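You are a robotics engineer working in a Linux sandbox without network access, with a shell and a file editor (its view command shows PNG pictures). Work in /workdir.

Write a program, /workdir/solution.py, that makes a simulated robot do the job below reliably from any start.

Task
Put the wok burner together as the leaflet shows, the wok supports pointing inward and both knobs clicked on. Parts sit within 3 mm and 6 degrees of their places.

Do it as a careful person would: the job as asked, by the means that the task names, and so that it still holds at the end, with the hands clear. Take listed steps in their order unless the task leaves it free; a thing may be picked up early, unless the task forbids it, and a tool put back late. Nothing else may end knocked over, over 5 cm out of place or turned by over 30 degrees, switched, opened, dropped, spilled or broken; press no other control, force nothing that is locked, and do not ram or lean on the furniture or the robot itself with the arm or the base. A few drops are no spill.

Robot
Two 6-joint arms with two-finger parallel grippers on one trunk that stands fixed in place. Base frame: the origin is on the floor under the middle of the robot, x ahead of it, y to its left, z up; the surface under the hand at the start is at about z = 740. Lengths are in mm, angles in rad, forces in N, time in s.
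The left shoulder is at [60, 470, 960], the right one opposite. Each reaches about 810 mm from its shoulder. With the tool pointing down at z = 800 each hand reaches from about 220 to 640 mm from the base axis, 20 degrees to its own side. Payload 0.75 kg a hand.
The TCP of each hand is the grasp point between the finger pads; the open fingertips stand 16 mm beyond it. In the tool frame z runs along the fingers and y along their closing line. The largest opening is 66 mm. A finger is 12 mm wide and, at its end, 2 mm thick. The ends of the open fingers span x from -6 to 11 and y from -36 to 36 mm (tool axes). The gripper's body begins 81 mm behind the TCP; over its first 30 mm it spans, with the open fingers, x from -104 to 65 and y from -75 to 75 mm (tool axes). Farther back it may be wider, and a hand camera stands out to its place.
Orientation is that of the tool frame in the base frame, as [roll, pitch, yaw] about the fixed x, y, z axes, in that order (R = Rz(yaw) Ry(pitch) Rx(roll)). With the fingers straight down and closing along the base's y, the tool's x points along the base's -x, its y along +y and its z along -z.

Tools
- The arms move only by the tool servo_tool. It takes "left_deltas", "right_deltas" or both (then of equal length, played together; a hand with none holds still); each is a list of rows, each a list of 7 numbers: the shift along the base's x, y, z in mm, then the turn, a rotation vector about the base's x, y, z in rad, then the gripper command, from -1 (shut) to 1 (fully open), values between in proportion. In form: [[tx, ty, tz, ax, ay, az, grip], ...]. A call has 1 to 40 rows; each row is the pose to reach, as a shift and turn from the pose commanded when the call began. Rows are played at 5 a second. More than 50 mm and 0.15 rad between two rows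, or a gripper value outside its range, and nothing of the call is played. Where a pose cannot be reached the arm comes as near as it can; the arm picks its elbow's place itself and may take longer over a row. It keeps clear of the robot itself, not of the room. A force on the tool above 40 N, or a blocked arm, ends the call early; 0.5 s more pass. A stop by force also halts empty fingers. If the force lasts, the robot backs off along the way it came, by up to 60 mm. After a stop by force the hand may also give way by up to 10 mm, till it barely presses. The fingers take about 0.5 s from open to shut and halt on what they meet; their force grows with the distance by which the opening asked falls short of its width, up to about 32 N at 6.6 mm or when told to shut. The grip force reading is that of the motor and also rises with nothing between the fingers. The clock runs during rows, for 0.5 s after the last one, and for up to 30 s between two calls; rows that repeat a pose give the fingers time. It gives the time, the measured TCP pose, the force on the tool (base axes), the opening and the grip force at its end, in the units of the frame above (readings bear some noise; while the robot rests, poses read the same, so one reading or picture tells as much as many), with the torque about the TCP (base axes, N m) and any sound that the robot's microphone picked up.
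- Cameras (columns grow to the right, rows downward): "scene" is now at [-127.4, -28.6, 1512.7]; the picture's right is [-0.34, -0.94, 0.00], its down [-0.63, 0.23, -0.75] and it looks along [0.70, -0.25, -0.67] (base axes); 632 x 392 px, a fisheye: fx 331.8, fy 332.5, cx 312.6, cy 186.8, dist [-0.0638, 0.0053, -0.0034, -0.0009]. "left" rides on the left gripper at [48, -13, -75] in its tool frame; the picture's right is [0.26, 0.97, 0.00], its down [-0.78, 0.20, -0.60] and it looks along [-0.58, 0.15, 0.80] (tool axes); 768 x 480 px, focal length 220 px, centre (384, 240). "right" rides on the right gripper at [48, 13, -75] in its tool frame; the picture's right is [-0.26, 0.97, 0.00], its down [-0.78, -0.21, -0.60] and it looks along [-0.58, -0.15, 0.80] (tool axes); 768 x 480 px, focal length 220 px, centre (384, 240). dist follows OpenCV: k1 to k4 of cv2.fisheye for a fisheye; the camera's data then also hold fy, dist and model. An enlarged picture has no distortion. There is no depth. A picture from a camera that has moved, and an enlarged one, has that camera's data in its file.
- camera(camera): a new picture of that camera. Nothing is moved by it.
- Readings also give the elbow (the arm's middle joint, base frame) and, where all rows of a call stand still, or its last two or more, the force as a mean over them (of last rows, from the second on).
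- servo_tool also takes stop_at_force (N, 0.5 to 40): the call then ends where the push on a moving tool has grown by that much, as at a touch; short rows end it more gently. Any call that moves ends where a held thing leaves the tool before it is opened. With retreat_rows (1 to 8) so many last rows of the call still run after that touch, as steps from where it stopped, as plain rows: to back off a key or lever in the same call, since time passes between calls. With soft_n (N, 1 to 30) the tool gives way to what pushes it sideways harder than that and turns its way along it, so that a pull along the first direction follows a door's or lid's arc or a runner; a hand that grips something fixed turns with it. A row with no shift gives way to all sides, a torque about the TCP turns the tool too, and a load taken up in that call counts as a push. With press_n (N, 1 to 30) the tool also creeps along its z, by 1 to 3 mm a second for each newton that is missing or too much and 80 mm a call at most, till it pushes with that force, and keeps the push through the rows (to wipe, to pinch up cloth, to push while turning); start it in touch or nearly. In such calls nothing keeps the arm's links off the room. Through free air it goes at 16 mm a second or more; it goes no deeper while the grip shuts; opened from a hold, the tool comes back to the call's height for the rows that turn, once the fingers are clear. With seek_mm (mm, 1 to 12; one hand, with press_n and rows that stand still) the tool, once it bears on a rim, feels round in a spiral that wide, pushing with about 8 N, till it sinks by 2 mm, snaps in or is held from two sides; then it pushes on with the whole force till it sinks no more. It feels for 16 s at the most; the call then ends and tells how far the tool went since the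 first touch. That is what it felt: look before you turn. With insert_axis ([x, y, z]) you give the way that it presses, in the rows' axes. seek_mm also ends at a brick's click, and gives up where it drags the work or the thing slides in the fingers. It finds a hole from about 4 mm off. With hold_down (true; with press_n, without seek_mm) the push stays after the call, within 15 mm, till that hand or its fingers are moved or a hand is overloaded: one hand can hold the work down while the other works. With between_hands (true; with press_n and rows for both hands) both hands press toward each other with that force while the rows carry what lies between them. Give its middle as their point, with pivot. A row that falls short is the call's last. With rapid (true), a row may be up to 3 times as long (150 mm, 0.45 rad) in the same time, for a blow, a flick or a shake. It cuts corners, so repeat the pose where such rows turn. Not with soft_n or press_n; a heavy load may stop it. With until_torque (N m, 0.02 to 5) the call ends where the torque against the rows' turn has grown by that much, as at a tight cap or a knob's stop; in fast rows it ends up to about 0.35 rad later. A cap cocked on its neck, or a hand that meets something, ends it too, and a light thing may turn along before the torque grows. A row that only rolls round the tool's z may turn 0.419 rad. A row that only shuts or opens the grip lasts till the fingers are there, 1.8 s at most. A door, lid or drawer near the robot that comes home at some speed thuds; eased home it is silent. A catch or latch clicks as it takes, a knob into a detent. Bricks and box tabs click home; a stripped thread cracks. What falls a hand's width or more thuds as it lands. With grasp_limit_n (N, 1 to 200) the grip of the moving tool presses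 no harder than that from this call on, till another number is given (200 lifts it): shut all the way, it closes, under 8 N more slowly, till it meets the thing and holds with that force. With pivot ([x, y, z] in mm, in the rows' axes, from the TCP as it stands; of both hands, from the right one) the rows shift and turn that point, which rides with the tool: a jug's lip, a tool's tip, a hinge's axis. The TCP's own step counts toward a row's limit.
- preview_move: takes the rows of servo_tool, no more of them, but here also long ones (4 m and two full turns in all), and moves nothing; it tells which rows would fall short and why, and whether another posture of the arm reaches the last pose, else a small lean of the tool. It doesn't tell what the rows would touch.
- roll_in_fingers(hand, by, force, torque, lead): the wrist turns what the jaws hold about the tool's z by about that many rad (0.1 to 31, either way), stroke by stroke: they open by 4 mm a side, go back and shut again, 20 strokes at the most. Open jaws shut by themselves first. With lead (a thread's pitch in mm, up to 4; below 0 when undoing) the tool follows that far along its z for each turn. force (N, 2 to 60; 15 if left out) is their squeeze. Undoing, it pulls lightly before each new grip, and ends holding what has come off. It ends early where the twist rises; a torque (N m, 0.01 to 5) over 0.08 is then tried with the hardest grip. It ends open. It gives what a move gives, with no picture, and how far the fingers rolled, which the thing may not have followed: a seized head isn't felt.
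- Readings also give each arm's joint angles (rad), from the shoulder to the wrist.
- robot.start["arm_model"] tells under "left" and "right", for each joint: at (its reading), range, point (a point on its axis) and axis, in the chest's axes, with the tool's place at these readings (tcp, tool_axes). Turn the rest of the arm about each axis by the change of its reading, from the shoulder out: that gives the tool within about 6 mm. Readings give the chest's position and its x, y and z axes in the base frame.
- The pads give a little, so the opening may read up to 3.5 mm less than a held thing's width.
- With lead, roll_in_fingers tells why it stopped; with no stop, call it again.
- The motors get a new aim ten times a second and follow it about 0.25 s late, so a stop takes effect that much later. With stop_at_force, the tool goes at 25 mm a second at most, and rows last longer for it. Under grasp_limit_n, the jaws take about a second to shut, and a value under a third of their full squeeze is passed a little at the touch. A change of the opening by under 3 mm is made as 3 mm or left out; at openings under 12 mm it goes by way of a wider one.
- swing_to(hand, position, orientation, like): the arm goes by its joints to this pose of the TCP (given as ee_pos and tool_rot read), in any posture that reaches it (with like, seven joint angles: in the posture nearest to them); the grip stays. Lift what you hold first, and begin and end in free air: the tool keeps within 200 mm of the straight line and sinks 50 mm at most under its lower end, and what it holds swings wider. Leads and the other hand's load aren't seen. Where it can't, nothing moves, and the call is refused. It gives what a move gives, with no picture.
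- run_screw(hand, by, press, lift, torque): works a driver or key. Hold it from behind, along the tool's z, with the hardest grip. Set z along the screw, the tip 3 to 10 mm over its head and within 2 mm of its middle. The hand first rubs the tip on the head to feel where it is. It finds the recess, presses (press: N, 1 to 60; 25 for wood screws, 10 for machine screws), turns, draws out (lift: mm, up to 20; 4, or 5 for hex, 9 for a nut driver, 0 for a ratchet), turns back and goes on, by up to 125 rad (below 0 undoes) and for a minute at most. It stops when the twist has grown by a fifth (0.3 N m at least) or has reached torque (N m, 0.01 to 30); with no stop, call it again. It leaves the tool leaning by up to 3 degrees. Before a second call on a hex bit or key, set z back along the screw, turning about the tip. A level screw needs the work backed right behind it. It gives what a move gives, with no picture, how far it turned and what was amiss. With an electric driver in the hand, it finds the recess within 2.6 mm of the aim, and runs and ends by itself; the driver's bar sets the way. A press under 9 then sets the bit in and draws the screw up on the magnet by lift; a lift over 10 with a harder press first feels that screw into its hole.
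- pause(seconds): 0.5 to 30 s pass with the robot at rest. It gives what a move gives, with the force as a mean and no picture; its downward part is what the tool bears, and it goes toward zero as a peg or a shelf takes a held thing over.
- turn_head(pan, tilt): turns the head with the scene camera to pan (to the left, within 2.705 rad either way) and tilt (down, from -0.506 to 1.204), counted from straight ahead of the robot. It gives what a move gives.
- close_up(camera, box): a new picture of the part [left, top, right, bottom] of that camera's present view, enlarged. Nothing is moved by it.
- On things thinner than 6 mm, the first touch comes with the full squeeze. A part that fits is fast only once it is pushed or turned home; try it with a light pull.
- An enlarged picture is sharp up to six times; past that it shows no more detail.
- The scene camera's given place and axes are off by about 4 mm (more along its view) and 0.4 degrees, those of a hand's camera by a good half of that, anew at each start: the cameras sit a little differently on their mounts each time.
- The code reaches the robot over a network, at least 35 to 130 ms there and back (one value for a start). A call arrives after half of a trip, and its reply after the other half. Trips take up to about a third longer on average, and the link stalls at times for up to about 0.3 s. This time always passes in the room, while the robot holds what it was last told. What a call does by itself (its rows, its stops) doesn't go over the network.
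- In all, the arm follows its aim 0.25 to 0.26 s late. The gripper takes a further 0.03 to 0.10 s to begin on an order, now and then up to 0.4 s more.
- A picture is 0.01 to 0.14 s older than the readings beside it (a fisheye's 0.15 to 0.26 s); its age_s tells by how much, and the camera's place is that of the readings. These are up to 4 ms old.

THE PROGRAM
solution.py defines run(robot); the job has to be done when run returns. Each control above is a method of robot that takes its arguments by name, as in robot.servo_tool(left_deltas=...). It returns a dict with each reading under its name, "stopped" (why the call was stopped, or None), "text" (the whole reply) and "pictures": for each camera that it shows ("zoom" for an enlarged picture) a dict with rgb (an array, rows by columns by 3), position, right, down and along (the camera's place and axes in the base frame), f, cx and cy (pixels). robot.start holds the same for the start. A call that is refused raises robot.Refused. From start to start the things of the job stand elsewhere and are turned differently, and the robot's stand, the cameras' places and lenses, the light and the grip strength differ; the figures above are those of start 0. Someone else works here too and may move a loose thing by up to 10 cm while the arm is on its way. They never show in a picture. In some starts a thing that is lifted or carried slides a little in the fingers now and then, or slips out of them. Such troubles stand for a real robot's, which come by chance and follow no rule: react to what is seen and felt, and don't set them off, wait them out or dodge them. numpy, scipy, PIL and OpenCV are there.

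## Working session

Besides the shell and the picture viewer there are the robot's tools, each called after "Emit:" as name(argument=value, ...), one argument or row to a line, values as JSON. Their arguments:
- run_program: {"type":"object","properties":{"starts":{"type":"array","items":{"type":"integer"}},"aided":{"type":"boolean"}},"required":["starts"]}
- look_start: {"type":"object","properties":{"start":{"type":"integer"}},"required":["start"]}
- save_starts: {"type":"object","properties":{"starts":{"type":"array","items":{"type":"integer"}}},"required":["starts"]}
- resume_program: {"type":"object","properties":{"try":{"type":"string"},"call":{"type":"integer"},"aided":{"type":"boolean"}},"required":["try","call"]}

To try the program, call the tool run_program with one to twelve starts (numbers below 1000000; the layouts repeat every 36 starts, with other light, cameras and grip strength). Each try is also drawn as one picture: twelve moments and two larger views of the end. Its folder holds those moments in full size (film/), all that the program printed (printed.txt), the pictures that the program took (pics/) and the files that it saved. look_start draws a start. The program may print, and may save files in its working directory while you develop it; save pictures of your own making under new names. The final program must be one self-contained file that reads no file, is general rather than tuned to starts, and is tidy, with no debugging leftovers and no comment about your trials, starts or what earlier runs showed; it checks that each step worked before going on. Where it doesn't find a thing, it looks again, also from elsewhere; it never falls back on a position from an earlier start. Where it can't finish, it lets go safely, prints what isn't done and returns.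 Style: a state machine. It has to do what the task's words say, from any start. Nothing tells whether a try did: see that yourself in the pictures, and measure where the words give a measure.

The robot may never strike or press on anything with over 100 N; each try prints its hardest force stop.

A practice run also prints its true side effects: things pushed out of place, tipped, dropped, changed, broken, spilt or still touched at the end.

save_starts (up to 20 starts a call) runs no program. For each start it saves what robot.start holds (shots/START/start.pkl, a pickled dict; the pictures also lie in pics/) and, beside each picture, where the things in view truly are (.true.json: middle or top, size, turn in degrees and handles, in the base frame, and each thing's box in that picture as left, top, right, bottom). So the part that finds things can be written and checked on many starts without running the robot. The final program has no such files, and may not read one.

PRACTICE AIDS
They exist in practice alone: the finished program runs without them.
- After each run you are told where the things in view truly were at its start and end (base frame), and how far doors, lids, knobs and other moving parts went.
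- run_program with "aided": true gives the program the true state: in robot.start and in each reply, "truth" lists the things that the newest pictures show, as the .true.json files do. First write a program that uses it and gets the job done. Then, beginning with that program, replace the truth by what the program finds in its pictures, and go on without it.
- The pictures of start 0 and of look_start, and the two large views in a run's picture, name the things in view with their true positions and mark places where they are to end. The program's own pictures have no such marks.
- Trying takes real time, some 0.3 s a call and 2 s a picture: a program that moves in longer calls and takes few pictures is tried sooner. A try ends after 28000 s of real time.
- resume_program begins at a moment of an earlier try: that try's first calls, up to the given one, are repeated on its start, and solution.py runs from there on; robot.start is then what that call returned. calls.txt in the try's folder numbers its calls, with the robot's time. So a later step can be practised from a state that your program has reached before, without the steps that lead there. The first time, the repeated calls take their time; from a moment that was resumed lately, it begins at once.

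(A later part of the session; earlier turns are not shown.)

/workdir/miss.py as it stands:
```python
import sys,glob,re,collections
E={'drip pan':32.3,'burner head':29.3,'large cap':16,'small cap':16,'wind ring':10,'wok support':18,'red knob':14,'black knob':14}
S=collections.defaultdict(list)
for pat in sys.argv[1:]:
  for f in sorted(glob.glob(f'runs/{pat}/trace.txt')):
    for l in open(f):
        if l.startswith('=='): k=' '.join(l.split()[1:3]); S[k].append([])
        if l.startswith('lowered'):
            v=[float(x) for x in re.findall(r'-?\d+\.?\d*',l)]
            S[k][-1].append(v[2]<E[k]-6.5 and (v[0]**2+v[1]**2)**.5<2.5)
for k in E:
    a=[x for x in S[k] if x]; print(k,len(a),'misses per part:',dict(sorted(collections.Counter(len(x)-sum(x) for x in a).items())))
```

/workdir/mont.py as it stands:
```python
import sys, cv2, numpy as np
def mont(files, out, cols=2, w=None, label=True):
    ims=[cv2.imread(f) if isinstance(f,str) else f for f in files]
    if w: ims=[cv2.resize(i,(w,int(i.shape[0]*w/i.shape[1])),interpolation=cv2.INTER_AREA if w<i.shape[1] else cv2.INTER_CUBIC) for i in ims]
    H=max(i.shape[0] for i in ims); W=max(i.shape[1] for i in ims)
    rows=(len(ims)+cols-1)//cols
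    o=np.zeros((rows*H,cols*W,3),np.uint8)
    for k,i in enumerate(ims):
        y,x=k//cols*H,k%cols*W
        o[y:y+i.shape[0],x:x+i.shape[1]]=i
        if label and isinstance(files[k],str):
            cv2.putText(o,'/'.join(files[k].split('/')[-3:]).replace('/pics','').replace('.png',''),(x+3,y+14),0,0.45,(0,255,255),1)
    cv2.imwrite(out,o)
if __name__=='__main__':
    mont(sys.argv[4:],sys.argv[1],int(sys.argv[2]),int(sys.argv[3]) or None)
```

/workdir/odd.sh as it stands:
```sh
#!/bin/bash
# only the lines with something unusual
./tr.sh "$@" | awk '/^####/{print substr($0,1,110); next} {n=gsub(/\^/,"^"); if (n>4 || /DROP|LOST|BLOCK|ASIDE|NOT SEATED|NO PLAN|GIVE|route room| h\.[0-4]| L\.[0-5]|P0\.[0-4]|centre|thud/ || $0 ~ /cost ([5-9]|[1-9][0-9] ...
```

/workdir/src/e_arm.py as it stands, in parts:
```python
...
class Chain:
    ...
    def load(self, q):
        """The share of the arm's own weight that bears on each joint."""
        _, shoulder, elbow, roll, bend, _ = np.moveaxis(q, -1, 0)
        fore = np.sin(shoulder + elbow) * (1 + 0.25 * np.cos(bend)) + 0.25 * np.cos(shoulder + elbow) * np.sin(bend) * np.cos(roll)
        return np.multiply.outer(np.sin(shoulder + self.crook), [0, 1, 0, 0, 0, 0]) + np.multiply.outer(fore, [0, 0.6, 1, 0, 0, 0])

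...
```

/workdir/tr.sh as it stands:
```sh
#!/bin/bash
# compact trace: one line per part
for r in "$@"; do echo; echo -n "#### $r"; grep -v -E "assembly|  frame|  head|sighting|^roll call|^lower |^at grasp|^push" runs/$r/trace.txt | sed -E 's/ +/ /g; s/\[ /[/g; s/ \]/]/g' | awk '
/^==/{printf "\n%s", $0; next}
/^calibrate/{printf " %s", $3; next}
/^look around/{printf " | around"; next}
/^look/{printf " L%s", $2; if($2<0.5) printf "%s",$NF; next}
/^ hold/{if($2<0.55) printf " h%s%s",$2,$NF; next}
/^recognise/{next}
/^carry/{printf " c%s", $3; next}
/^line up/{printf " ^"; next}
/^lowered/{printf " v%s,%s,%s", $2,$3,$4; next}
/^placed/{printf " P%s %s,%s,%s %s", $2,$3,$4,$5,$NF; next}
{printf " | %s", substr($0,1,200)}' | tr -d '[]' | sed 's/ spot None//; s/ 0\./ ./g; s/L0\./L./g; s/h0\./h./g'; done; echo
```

```bash
cd /workdir && W=900 ./odd.sh 025_start13 025_start18 025_start3 | sed -E 's/ \| !! stops so far: [0-9]+(, the hardest at 40 N)?//g'; W=300 ./odd.sh 025_start17 025_start19 025_start2 025_start4 025_start8; python3 miss.py '025*'; grep -H twists runs/025_*/trace.txt | sed -E 's/ +/ /g'
```

```text
#### 025_start13 | frame .74 557. -100.7 -0.14 | leaflet .50 258.7 37. -5.90 #1 .85 .80 .90 .89
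== small cap right 534.2 -465.3 seat 0 lean 30.00 cost 1.73 L.94 L.86 c0.62 ^ ^ ^ ^ ^ v0.6,0.2,0. P0.86 -0.2,0.2,0.3 #50
== wind ring left 655. 117.1 seat None spot 489.5 99.5 lean 40.00 cost 16.21 L.80 L.88 | set down 3.1 1.9 5.3
== wind ring right 489.5 99.5 seat None spot 648.5 -340.9 lean 55.00 cost 10.67 L.80 L.90 | set down -2. 4.2 7.7
== wok support right 633.2 -518.5 seat 3 lean 25.00 cost 3.66 L.99 L.98 c2.75 ^ ^ v0.3,0.5,-0.2 | centre .1 -0. -0.4 .12 P0.85 .3,-0.,-1.5 #117
== wok support right 742.5 -544. seat None spot 436.6 -260.4 lean 45.00 cost 16.19 L.97 L1.00 | set down -0. -1.3 -0.5
== wok support right 436.6 -260.4 seat 0 lean 50.00 cost 7.35 L.99 L.99 c2.11 ^ ^ v0.8,0.3,0.1 P0.92 -0.1,0.4,-0.6 #150
== red knob left 594.4 360.6 seat 0 lean 25.00 cost 1.70 L.88 L.87 c0.80 ^ ^ v1.7,-2.9,14.6 ^ ^ ^ v-1.1,0.4,1.9 P0.87 -0.9,0.8,1.4 #162 | !! heard: snap
== black knob left 478. 232.1 seat 0 lean 40.00 cost 3.73 L.72 L.57 c1.14 ^ ^ ^ ^ v0.,0.2,5.7 | !! left hand out of reach, approached as far as the arm can: row 1 (row 1: the arm can't take that pose from this posture; short by .0 mm and .052 rad) | BLOCKED release out of reach | DROP OUT gap 38.10 | LOST #172 #173 #174 | around+ | NO PLAN black knob #183 #184 #185 | around+ | NO PLAN black knob #194 #195 #196 | around+ | NO PLAN black knob #205 #206 #207 | around+ | NO PLAN black knob #216 #217 #218 | around+ |
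#### 025_start18 | frame .92 400.2 -143.1 .01 | leaflet .44 240.8 -71.6 1.18 #1 .88 .86 .91 .87
== red knob left 314.4 234.7 seat 0 lean 20.00 cost 3.19 L.88 L.80 c2.75 ^ ^ ^ ^ v0.2,0.1,8.7 ^ ^ ^ v0.3,-0.,9.1 ^ ^ v0.1,-0.2,8.3 ^ ^ ^ v0.8,-0.5,3.8 | !! left hand out of reach, approached as far as the arm can: row 1 (row 1: the arm can't take that pose from this posture; short by .0 mm and .07 rad) | BLOCKED release out of reach | DROP OUT gap 37.70 | BLOCKED drop_out fell short P0.70 .1,0.1,1.4 #155 | !! heard: snap
== black knob left 255.1 285.1 seat None spot 320. 36.8 lean 10.00 cost 2.77 L.64 L.68 h.47#158 h.43#159 | set down 2.3 -2.3 2.4
== black knob right 320. 36.8 seat 0 lean 5.00 cost .20 L.83 L.68 c0.15 ^ ^ ^ ^ v-0.2,-0.2,2.1 P0.46 .1,0.3,0.4 #169 | !! heard: snap | twists 491.1 -232.8 90.7 -45.2 490.2 -53.8 88. 44.9 310.7 -232.9 92.4 -135.3 309.6 -53.4 93.6 135. #170
#### 025_start3 | frame .87 506.7 -40.6 -0.00 | leaflet .70 246.5 30.7 -1.07 #1 .88 .87 .87 .80
== wind ring left 592.9 216.4 seat 0 lean 25.00 cost 1.89 L.79 L.81 c0.32 ^ ^ ^ ^ ^ ^ v-0.6,-7.2,22.9 ^ ^ ^ ^ ^ stopped in row 4 (left hand): the force on the tool passed its limit at 40 N | BLOCKED line_up stopped in row 4 (left hand): the force on the tool passed its limit at 40 N c1.13 ^ ^, the hardes
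#### 025_start17 | frame .89 414.5 -144.7 -0.12 | leaflet .69 208.8 93.6 -1.47 #1 .82 .87 .86 .87
== large cap right 216.6 -248.2 seat 0 lean 20.00 cost 1.98 L.00#27 | LOST
== small cap right 439.1 -493.9 seat 2 lean .00 cost .29 L.80 L.80 c0.19 h.47#51 ^ h.51#52 ^ v0.5,-0.2,-1.3 P0.72 .2,-0.2,0.2 #54
== small cap right 363.2 -615.8 seat 4 lean 5.00 cost .32 L.78 L.77 c0.03 h.51#75 ^ h.46#76 ^ v0.2,-0.3,0.3 P0.71 .2,-0.2,0.3 #78
== wind ring left 483. 107.4 seat None spot 306.9 55.5 lean 10.00 cost 2.01 L.00#87 | LOST
== wind ring left 482.9 107.4 seat None spot 306.9 55.5 lean 10.00 cost 3.01 L.00#91 | LOST
== wind ring left 483. 107.4 seat None spot 306.9 55.5 lean 10.00 cost 4.01 L.00#95 | LOST
== wind ring left 483. 107.4 seat None spot 306.9 55.5 lean 10.00 cost 5.01 L.51 L.51 | set down -0.3 . -0.7
== wind ring right 306.9 55.5 seat 0 lean 10.00 cost .00 L.79 L.81 c0.00 ^ ^ v-0.7,1.,0.5 | centre -0.7 .7 .3 .00 P0.95 -1.,0.1,0.6 #111
== wok support right 224.1 -481. seat 2 lean 20.00 cost 7.33 L.95 L.93 c0.08 ^ ^ v-0.7,0.5,2.1 P0.86 -0.6,0.9,1. #147 | NOT SEATED L.84 L.79 | centre -0.3 .7 .9 1.89 | centre -0.2 .9 1.1 .75 P0.84 -0.2,0.9,0.8 #152
== black knob right 294.8 35.5 seat 0 lean 5.00 cost .19 L.87 L.70 c0.14 ^ ^ v-0.6,0.3,2.5 P0.52 -0.1,0.1,1.1 #172 | !! heard: snap | twists 504.4 -55.2 86.8 44.5 325.1 -235.1 90.9 -135. 325.1 -55. 91.8 139.9 504.6 -235.1 92.4 -44.9 #173 P0.77 -0.2,0.1,-0. #174 | NOT SEATED L.68 L.70 | centre -0.1 .
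#### 025_start19 | frame .91 400.7 -46.4 -0.35 | leaflet .68 244.7 32.7 -4.83 #1 .76 .89 .89 .86
== small cap right 210.6 -383.4 seat 0 lean 15.00 cost 6.65 L.79 L.76 c0.01 ^ ^ v-0.1,-0.4,1.3 P0.78 -0.,-0.3,0.1 #80
== wind ring left 487. 190. seat 0 lean 10.00 cost .03 L.78 L.84 c0.02 ^ ^ v2.4,-0.8,0.7 ^ ^ v1.8,-1.3,0.3 | centre -0.6 .8 -0.3 -0.00 P0.96 -1.,1.4,-0.3 #92
== wok support left 581.3 327.4 seat 1 lean 5.00 cost 1.33 L.99 L1.00 c0.06 ^ ^ v0.,-0.1,1. | centre -0.5 .4 . -0.51 P0.84 -0.6,0.4,-0.5 #125
== black knob left 276.6 324.3 seat 0 lean 10.00 cost .91 L.70 L.69 c0.14 ^ ^ ^ v-0.2,0.6,11.8 ^ ^ v-0.2,0.1,5.8 P0.51 -0.4,-0.6,1.2 #145 | !! heard: snap | twists 489.9 -136.4 92. -45.6 309.5 -136.4 88.7 -135.6 311.5 43.5 94. 133.4 492. 42.2 90. 44.6 #146
#### 025_start2 | frame .89 402.7 -141.2 -0.06 | leaflet .79 242.9 -52.8 -0.85 #1 .84 .89 .87 .89
== wind ring right 437.3 79.2 seat 0 lean 20.00 cost 1.29 L.85 L.85 c0.06 ^ ^ v-0.9,2.8,-1.2 ^ ^ ^ ^ v0.8,-0.1,0.4 P0.91 1.,0.1,0.3 #97
== black knob left 256.8 197.5 seat 0 lean 30.00 cost 3.91 L.77 L.74 h.46#151 c1.87 ^ ^ v-0.8,-0.2,4. P0.63 .2,0.1,0.1 #156 | !! heard: snap | twists 313.3 -51. 91.3 135.1 492.9 -51.9 87.2 44.8 492.4 -231.3 90.8 -45.1 313.2 -231. 89.1 -134.9 #157
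#### 025_start4 | frame .77 398.4 -42.3 .06 | leaflet .62 169.8 -66.3 4.31 #1 .88 .92 .91 .86
== small cap right 285. -442.7 seat 3 lean 10.00 cost .57 L.75 L.75 c0.00 h.48#72 ^ h.52#73 ^ v-0.3,0.4,1.4 | true up 1.59 -0.49 P0.70 .4,0.2,0.1 #76
== wind ring left 441.2 198.4 seat 0 lean 10.00 cost .03 L.58 L.58 c0.01 ^ ^ v-1.7,0.8,0.9 | centre .3 1.1 .6 -0.00 | centre 1.3 .5 .8 -0.00 | centre .5 .3 .6 .00 P0.91 .,0.3,0.4 #95
== wok support left 587.1 329.7 seat 0 lean 30.00 cost 2.32 L.87 L.90 c0.93 ^ ^ ^ ^ ^ v0.2,-1.,-0.3 P0.87 .5,-1.,-1.5 #106
== wok support left 400.3 394. seat 1 lean 5.00 cost 1.37 L.99 L.99 c0.56 ^ ^ v0.2,0.3,-0.8 P0.86 -0.1,0.2,-0.9 #130 | NOT SEATED L.89 L.92 | centre .2 .4 -0.6 -0.71 P0.80 .2,0.3,-0.6 #134
== black knob left 614.1 216.5 seat 0 lean 10.00 cost .94 L.75 L.71 c0.48 ^ ^ v1.2,-1.,12.8 ^ ^ ^ v-0.9,0.6,1.3 P0.60 -0.5,0.2,0.3 #154 | !! heard: snap | twists 308.5 -132.4 83.4 -135.1 488.2 -132. 76.6 -44.8 489.6 47.4 81.4 44.6 308. 47.5 86.6 134.3 #155
#### 025_start8 | frame .74 448.1 4.7 -0.06 | leaflet .76 244.1 -64.6 9.09 #1 .85 .86 .80 .81
== small cap right 331.8 -145.3 seat 5 lean 20.00 cost 1.25 L.86 L.84 c2.05 ^ | PUT ASIDE .77 479.9 -135.4 739.9 -0. . 1. | set down 1. .9 1.5
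== wind ring left 563.6 330.3 seat 0 lean 10.00 cost .02 L.78 L.81 c0.00 ^ ^ v2.2,0.1,1.3 | centre 2.2 .1 1.2 -0.00 | centre 1.4 .3 1.3 -0.00 | centre .5 .4 .6 .00 P0.84 .6,-0.5,0.6 #102
== black knob left 416. 364. seat 0 lean 5.00 cost .16 L.64 L.55 c0.04 ^ ^ v1.3,-0.7,12.3 ^ ^ v-0.5,-0.,1.7 P0.54 .2,-0.3,0.9 #155 | !! heard: snap | twists 358.4 -85.8 79.7 -135.4 538.2 -85.3 81. -42.5 539.5 94.4 76.3 44. 357.9 96.1 83.9 135.3 #156
drip pan 8 misses per part: {0: 7, 1: 1}
burner head 8 misses per part: {0: 8}
large cap 8 misses per part: {0: 8}
small cap 48 misses per part: {0: 48}
wind ring 8 misses per part: {0: 5, 1: 2, 4: 1}
wok support 28 misses per part: {0: 28}
red knob 7 misses per part: {0: 3, 1: 3, 3: 1}
black knob 7 misses per part: {0: 4, 1: 3}
runs/025_start17/trace.txt:twists [ 504.4 -55.2 86.8 44.5 325.1 -235.1 90.9 -135. 325.1 -55. 91.8 139.9 504.6 -235.1 92.4 -44.9] #173
runs/025_start17/trace.txt:twists [ 504.4 -55.2 87.3 44.5 325.1 -235.1 90.8 -135. 324. -55.1 93.8 135.1 504.6 -235.1 92.6 -44.9] #179
runs/025_start18/trace.txt:twists [ 491.1 -232.8 90.7 -45.2 490.2 -53.8 88. 44.9 310.7 -232.9 92.4 -135.3 309.6 -53.4 93.6 135. ] #170
runs/025_start19/trace.txt:twists [ 489.9 -136.4 92. -45.6 309.5 -136.4 88.7 -135.6 311.5 43.5 94. 133.4 492. 42.2 90. 44.6] #146
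runs/025_start2/trace.txt:twists [ 313.3 -51. 91.3 135.1 492.9 -51.9 87.2 44.8 492.4 -231.3 90.8 -45.1 313.2 -231. 89.1 -134.9] #157
runs/025_start4/trace.txt:twists [ 308.5 -132.4 83.4 -135.1 488.2 -132. 76.6 -44.8 489.6 47.4 81.4 44.6 308. 47.5 86.6 134.3] #155
runs/025_start8/trace.txt:twists [ 358.4 -85.8 79.7 -135.4 538.2 -85.3 81. -42.5 539.5 94.4 76.3 44. 357.9 96.1 83.9 135.3] #156
```

```bash
cd /workdir && grep -A42 "== wind ring" runs/025_start3/trace.txt | cut -c1-150 | head -48; n=$(grep -A1 "== wind ring" runs/025_start3/trace.txt | grep -o '#[0-9]*' | head -1 | tr -d '#'); python3 mont.py v/m.png 3 600 $(for k in 0 1 2 3 4 5 6 7 8; do ls runs/025_start3/v/$(printf %03d $((n+k)))_*; done)
```

```text
== wind ring left [592.9 216.4] seat 0 spot None lean 25.00 cost 1.89
look 0.79 [-2.3  1.5  0. ] [ 1.4  0.6 43.8] [ 26.8  -7.   15.  -56.8   6.3  45.9] #86
look 0.81 [-0.  0. -0.] [ 0.2  1.2 27.4] [ 26.6  -6.8  14.5 -56.5   6.6  45.4] #87
at grasp [ 0.7 -0.1  1.4]
  hold 0.81 gap 2.00 [ 1.   0.4 -0.8] [ 0.7 -0.7  0.3] #88
carry cost 0.32
  assembly 0.80 [ 28.3 -10.2  12.1 -54.1   7.   49.5] #89
  assembly 0.69 [ 27.8 -10.2  12.  -53.4   7.9  48.2]
  hold 0.85 gap 2.00 [ 0.   0.1 -0.2] [ 0.1 -0.   0. ] #90
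line up [ 1.   0.1 30.3] tilt 0.33 turn 0.00
  searched 0.46 0.71
  assembly 0.71 [ 31.8 -11.7 -40.6 -56.2  38.3  69.8]
  hold 0.71 gap 2.00 [-0.1  0.1  0.1] [ 0.   0.1 -0. ] #91
line up [ 2.8 -7.9 33. ] tilt 1.20 turn 0.00
  assembly 0.58 [ 31.3 -11.8 -40.7 -56.1  38.3  70.4]
  hold 0.71 gap 2.00 [ 2.1 -2.   1.6] [-0.9  0.5  1.7] #92
line up [ 2.2 -7.2 21.2] tilt 2.45 turn 0.00
  assembly 0.53 [ 30.5 -12.7 -41.6 -56.8  37.8  70. ]
  hold 0.69 gap 2.00 [-0.2 -0.2  0.5] [-0.4  0.1 -0.1] #93
line up [ 1.6 -7.5 22. ] tilt 2.13 turn 0.00
  searched 0.50 0.54
  assembly 0.50 [ 29.9 -13.3 -42.  -57.4  37.7  71.4]
  hold 0.74 gap 2.00 [ 0.3 -0.8  1.4] [-1.1 -0.1  0.1] #94
line up [ 0.8 -6.9 23.5] tilt 2.74 turn 0.00
  searched 0.47 0.51
  assembly 0.47 [ 29.1 -14.3 -43.1 -58.3  37.5  72.4]
  hold 0.74 gap 2.00 [-0.2 -0.1  0.4] [-0.3  0.1 -0.1] #95
line up [-0.5 -6.6 23.9] tilt 2.13 turn 0.00
lower 3 [-0.7 -7.5 22.8]
lower 3 [-0.9 -7.1 22.5]
  searched 0.43 0.50
  assembly 0.43 [ 29.1 -15.1 -43.6 -58.6  37.7  73. ]
  hold 0.70 gap 2.00 [ 0.4 -0.  -0.3] [0.6 0.3 0.5] #96
lowered [-0.6 -7.2 22.9] tilt 1.60
  searched 0.44 0.50
  assembly 0.44 [ 29.5 -15.9 -44.4 -58.1  37.1  73.6]
  hold 0.63 gap 2.00 [-0.2  0.6 -0.7] [ 0.5 -0.1 -0.2] #97
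line up [-0.4 -7.9 23.4] tilt 1.38 turn 0.00
  searched 0.45 0.48
  assembly 0.45 [ 27.8 -15.8 -44.2 -58.   36.4  75.3]
  hold 0.75 gap 2.00 [ 0.5 -0.8  0.7] [-1.  -0.4  0.1] #98
line up [-1.2 -6.4 24.5] tilt 2.57 turn 0.00
  searched 0.44 0.54
```

View /workdir/v/m.png

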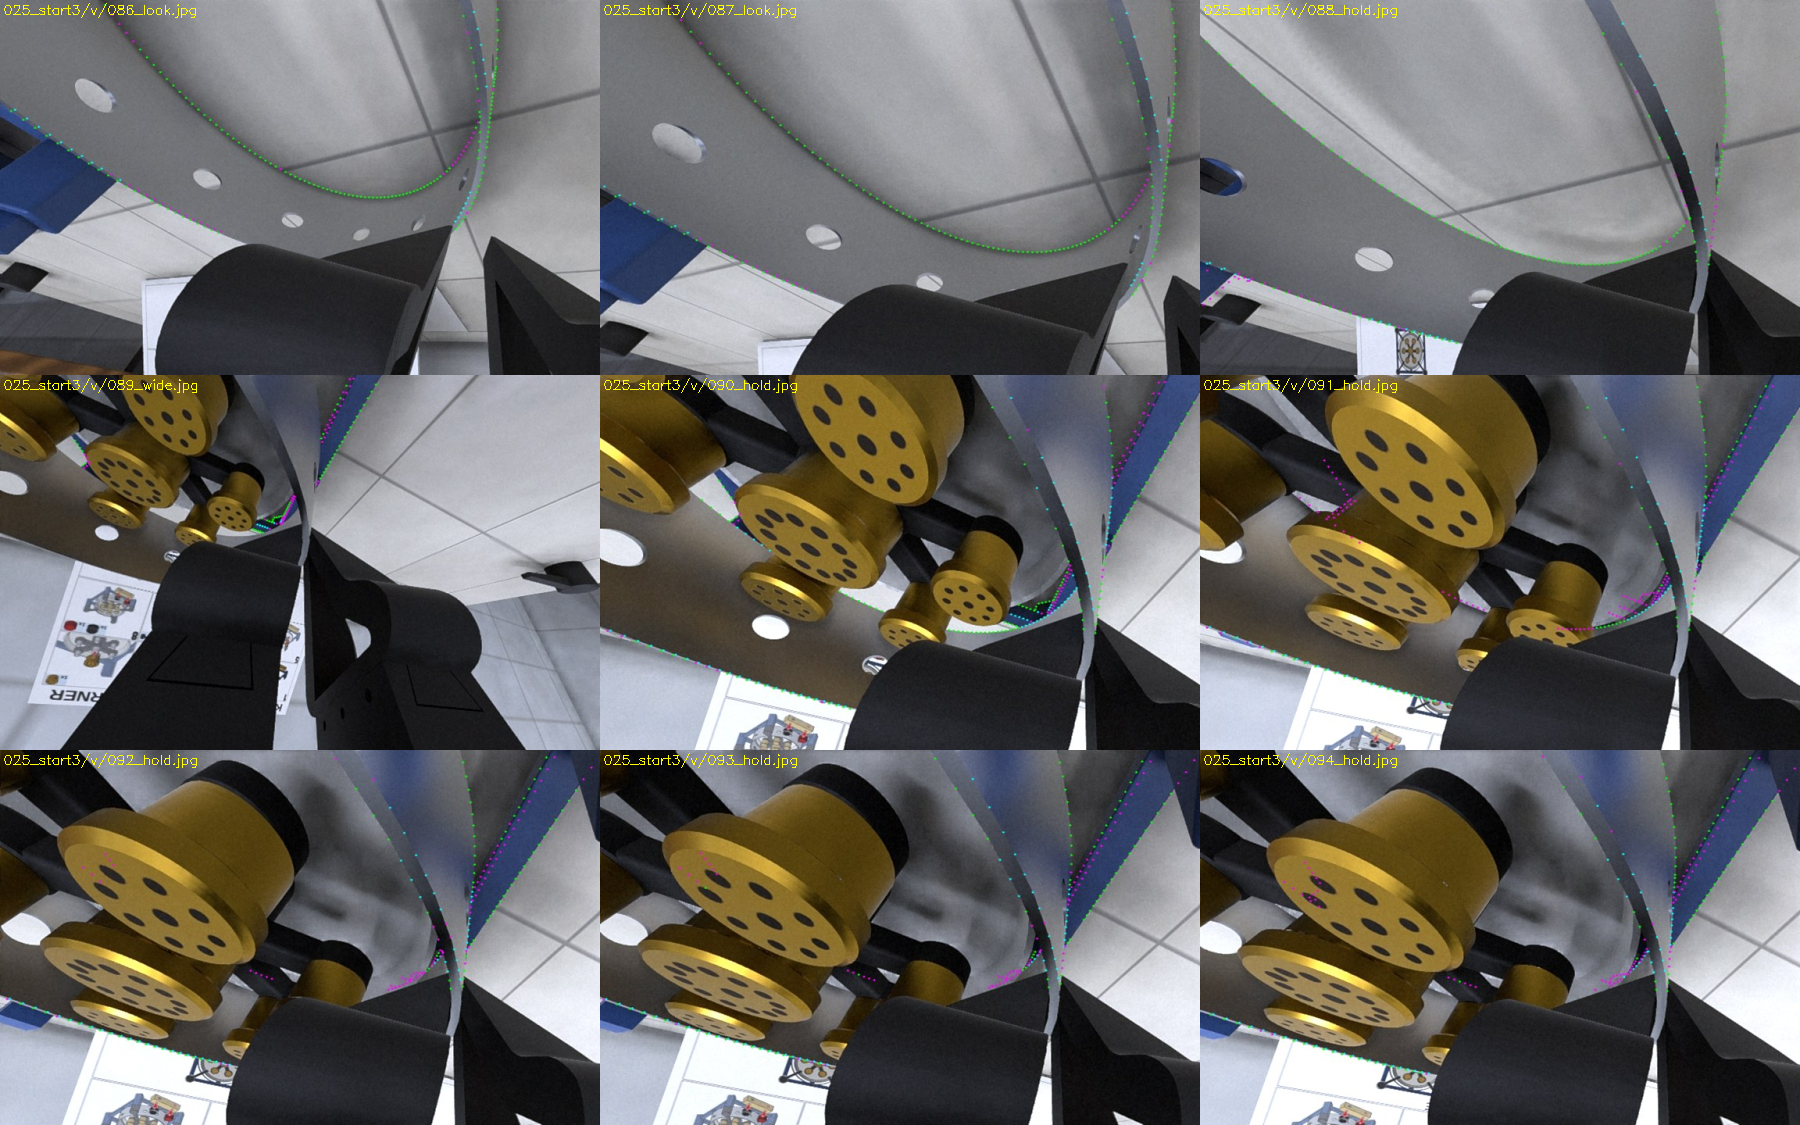

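```bash
cd /workdir && grep -A400 "== wind ring" runs/025_start3/trace.txt | grep -v "stops so far: [0-9]*\(, the hardest at 40 N\)\?$" | grep -E "BLOCK|ASIDE|^==|carry|set down|line up|lowered|GIVE" | cut -c1-110 | sed -n 10,60p; echo; grep -B12 -A8 "BLOCKED release" runs/025_start18/trace.txt | cut -c1-220;  grep -B8 -A3 "BLOCKED release" runs/025_start13/trace.txt | cut -c1-220
```

```text
line up [-0.4 -7.9 23.4] tilt 1.38 turn 0.00
line up [-1.2 -6.4 24.5] tilt 2.57 turn 0.00
line up [-2.1 -5.9 23.7] tilt 1.69 turn 0.00
line up [-2.6 -5.6 24.1] tilt 1.84 turn 0.00
line up [-3.3 -5.3 24. ] tilt 1.48 turn 0.00
BLOCKED line_up stopped in row 4 (left hand): the force on the tool passed its limit at 40 N (the readings are
carry cost 1.13
line up [ 1.6  7.5 25. ] tilt 3.11 turn 0.00
line up [-0.7  6.4 27.5] tilt 3.33 turn 0.00
line up [-1.9  6.8 26.3] tilt 2.71 turn 0.00
line up [-3.2  0.7 23.3] tilt 4.38 turn 0.00
line up [-1.8 -0.3 21.1] tilt 2.33 turn 0.00
line up [-6.7 -0.1 20.2] tilt 2.79 turn 0.00
lowered [ 0.1 -2.7 17.3] tilt 1.48
line up [-5.8 -0.7  9.7] tilt 0.65 turn 0.00
line up [-5.8 -0.7  9.9] tilt 0.57 turn 0.00
line up [-4.4 -0.8  9.7] tilt 0.69 turn 0.00
line up [-4.9 -0.5  6.8] tilt 0.36 turn 0.00
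line up [-4.6 -0.3  7.2] tilt 0.70 turn 0.00
line up [-4.7  0.   6.5] tilt 0.09 turn 0.00
lowered [-3.8 -0.7  5.8] tilt 0.27
line up [-5.1  0.4  6.3] tilt 0.14 turn 0.00
line up [-4.7  0.   6.6] tilt 0.08 turn 0.00
line up [-4.7  0.   6.6] tilt 0.26 turn 0.00
line up [-4.4 -0.   6.4] tilt 0.31 turn 0.00
line up [-4.4 -0.   6.1] tilt 0.31 turn 0.00
line up [-4.7  0.   6.6] tilt 0.34 turn 0.00
lowered [-4.9 -0.8  6.8] tilt 0.31
line up [-5.6 -0.3 11.5] tilt 2.52 turn 0.00
line up [-4.7  0.1  6.9] tilt 0.39 turn 0.00
line up [-4.1  0.2  8.3] tilt 2.33 turn 0.00
line up [-4.2  0.1  6.8] tilt 0.40 turn 0.00
PUT ASIDE 1.14 [544.3 179.4 740.3] [0. 0. 1.]
BLOCKED set_down stopped in row 4 (left hand): the force on the tool passed its limit at 40 N (the readings ar
PUT ASIDE 1.06 [524.3 179.4 740.2] [0. 0. 1.]
BLOCKED set_down out of reach
PUT ASIDE 0.79 [524.3 179.4 740.2] [0. 0. 1.]
BLOCKED set_down out of reach
PUT ASIDE 0.68 [544.3 179.4 740.3] [0. 0. 1.]
BLOCKED set_down out of reach
PUT ASIDE 0.63 [544.3 179.4 740.3] [0. 0. 1.]
BLOCKED set_down out of reach
BLOCKED abandon out of reach

line up [-0.8 -3.3 21.4] tilt 0.60 turn 0.00
  assembly 0.78 [  6.9  -9.7   1.8 -12.3  44.1  22.3]
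  hold 0.76 gap 30.70 [-0. -0. -0.] [-0.   0.2 -0. ] #152
line up [-2.6 -0.3 21.3] tilt 0.92 turn 0.00
  assembly 0.77 [  6.9  -8.5   1.3 -12.8  45.8  22.7]
  hold 0.74 gap 30.70 [ 0.1 -0.  -0.1] [ 0.  -0.1 -0. ] #153
line up [ 0.4 -0.1 17.8] tilt 0.20 turn 0.00
lower 11 [ 0.5  0.7 12.7]
  assembly 0.80 [  6.5  -8.3  -0.7 -13.3  46.7  22.1]
  hold 0.75 gap 30.70 [ 0. -0.  0.] [ 0.  -0.3  0. ] #154
lowered [ 0.8 -0.5  3.8] tilt 0.79
!! left hand out of reach, approached as far as the arm can: row 1 (row 1: the arm can't take that pose from this posture; short by 0.0 mm and 0.07 rad)
BLOCKED release out of reach
DROP OUT gap 37.70
BLOCKED drop_out fell short
  searched 0.21 0.55
  assembly 0.55 [  4.5  -8.7  19.6 -69.4  28.7 -62.1]
  assembly 0.73 [  4.5  -9.1  19.9 -68.   27.2 -63.1]
  assembly 0.58 [  4.6  -8.9  20.2 -68.2  27.1 -62.5]
placed 0.70 [0.1 0.1 1.4] [-0.1 -0.   0. ] #155
push [ 0.1 -1.4 -0.8] [-0.7  0.5 14.2]
  assembly 0.79 [ 20.7  17.8 -52.5 -64.9  51.4  25. ]
  hold 0.74 gap 30.90 [-0.1 -0.1 -0. ] [-0.1  0.  -0. ] #170
line up [ 1.1  0.6 17.4] tilt 0.09 turn 0.00
lower 11 [-1.2  0.  12.7]
  assembly 0.73 [ 20.5  17.8 -52.8 -65.4  52.2  25.8]
  hold 0.71 gap 30.90 [-0.2 -0.5  0.1] [-1.6  0.7 -0. ] #171
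lowered [0.  0.2 5.7] tilt 1.43
!! left hand out of reach, approached as far as the arm can: row 1 (row 1: the arm can't take that pose from this posture; short by 0.0 mm and 0.052 rad)
BLOCKED release out of reach
DROP OUT gap 38.10
LOST #172 #173 #174
  searched 0.00 0.00
```

```bash
cd /workdir && python3 - <<'EOF'
import pickle,numpy as np
np.set_printoptions(precision=3,suppress=True,linewidth=200)
s=pickle.load(open('shots/18/start.pkl','rb')); print(np.array(s['arm_model']['left']['range']))
for st in (18,13):
    L=pickle.load(open(f'runs/025_start{st}/log.pkl','rb'))['moves']
    idx=[i for i,m in enumerate(L) if 'aim_at' in m['by'] and m['side']=='left']
    for m in L[idx[-1 if st==13 else -1]-3:idx[-1]+4]: print(st,m['side'],m['by'],'end',m['end'],'cmd',m['cmd'])
import glob
T=np.array([m['trim'] for f in glob.glob('runs/02[45]_*/log.pkl') if 'start3/' not in f and '024_start17' not in f for m in pickle.load(open(f,'rb'))['moves']])
print(np.percentile(np.abs(T),[50,90,99,100],axis=0)*1e3)
EOF
python3 mont.py v/m.png 2 768 runs/025_start17/v/0{87,91,99}_*.jpg runs/025_start17/v/100_*.jpg
```

```text
[[-3.054  3.054]
 [-1.815  1.222]
 [ 0.     0.   ]
 [ 0.035  3.107]
 [-3.054  3.054]
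 [-1.833  2.199]
 [-3.054  3.054]]
18 left ['follow', 'glide', 'check_depth'] end [-1.129  0.923  0.966 -0.291  0.949 -2.254] cmd [-1.127  0.869  0.954 -0.293  0.954 -2.256]
18 left ['nudge', 'line_up', 'run'] end [-1.131  0.924  0.968 -0.303  0.938 -2.248] cmd [-1.134  0.918  0.954 -0.304  0.943 -2.25 ]
18 left ['nudge', 'line_up', 'run'] end [-1.131  0.93   0.964 -0.301  0.953 -2.254] cmd [-1.134  0.922  0.95  -0.298  0.961 -2.259]
18 left ['nudge', 'aim_at', 'enter'] end [-1.132  0.933  0.978 -0.306  0.935 -2.249] cmd [-1.135  0.928  0.978 -0.306  0.931 -2.246]
18 left ['follow', 'glide', 'let_go'] end [-1.133  0.81   1.047 -0.257  1.045 -2.284] cmd [-1.134  0.759  1.029 -0.257  1.052 -2.284]
18 left ['follow', 'park', 'travel'] end [ 0.051 -0.639  2.216  0.001  1.358  0.04 ] cmd [ 0.047 -0.657  2.217  0.006  1.352  0.033]
18 right ['follow', 'travel', 'revisit'] end [1.008 0.364 1.847 0.022 0.817 0.596] cmd [1.012 0.364 1.833 0.022 0.812 0.602]
13 left ['nudge', 'line_up', 'run'] end [-1.03   1.046  0.82   0.005  0.577  0.05 ] cmd [-1.027  1.04   0.811  0.002  0.575  0.052]
13 left ['nudge', 'line_up', 'run'] end [-1.029  1.049  0.829  0.004  0.588  0.049] cmd [-1.027  1.039  0.833  0.002  0.582  0.053]
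13 left ['nudge', 'line_up', 'run'] end [-1.027  1.041  0.843  0.001  0.566  0.055] cmd [-1.027  0.989  0.818  0.009  0.567  0.047]
13 left ['nudge', 'aim_at', 'enter'] end [-1.034  1.054  0.834  0.018  0.561  0.04 ] cmd [-1.034  1.05   0.815  0.011  0.559  0.045]
13 left ['follow', 'glide', 'let_go'] end [-1.034  0.949  0.844  0.022  0.738  0.037] cmd [-1.034  0.894  0.831  0.023  0.738  0.037]
13 left ['follow', 'park', 'survey'] end [ 0.028 -0.661  2.266  0.061  1.352  0.025] cmd [ 0.039 -0.682  2.269  0.058  1.356  0.029]
13 left ['follow', 'travel', 'look_around'] end [-0.626 -0.125  2.05   0.045  1.283 -0.253] cmd [-0.627 -0.124  2.042  0.047  1.275 -0.256]
[[0.    0.    0.    0.    0.    0.   ]
 [0.452 0.728 1.36  0.982 1.27  0.987]
 [1.177 2.064 3.6   2.963 3.241 2.849]
 [1.975 6.177 6.867 3.671 7.136 7.2  ]]
```

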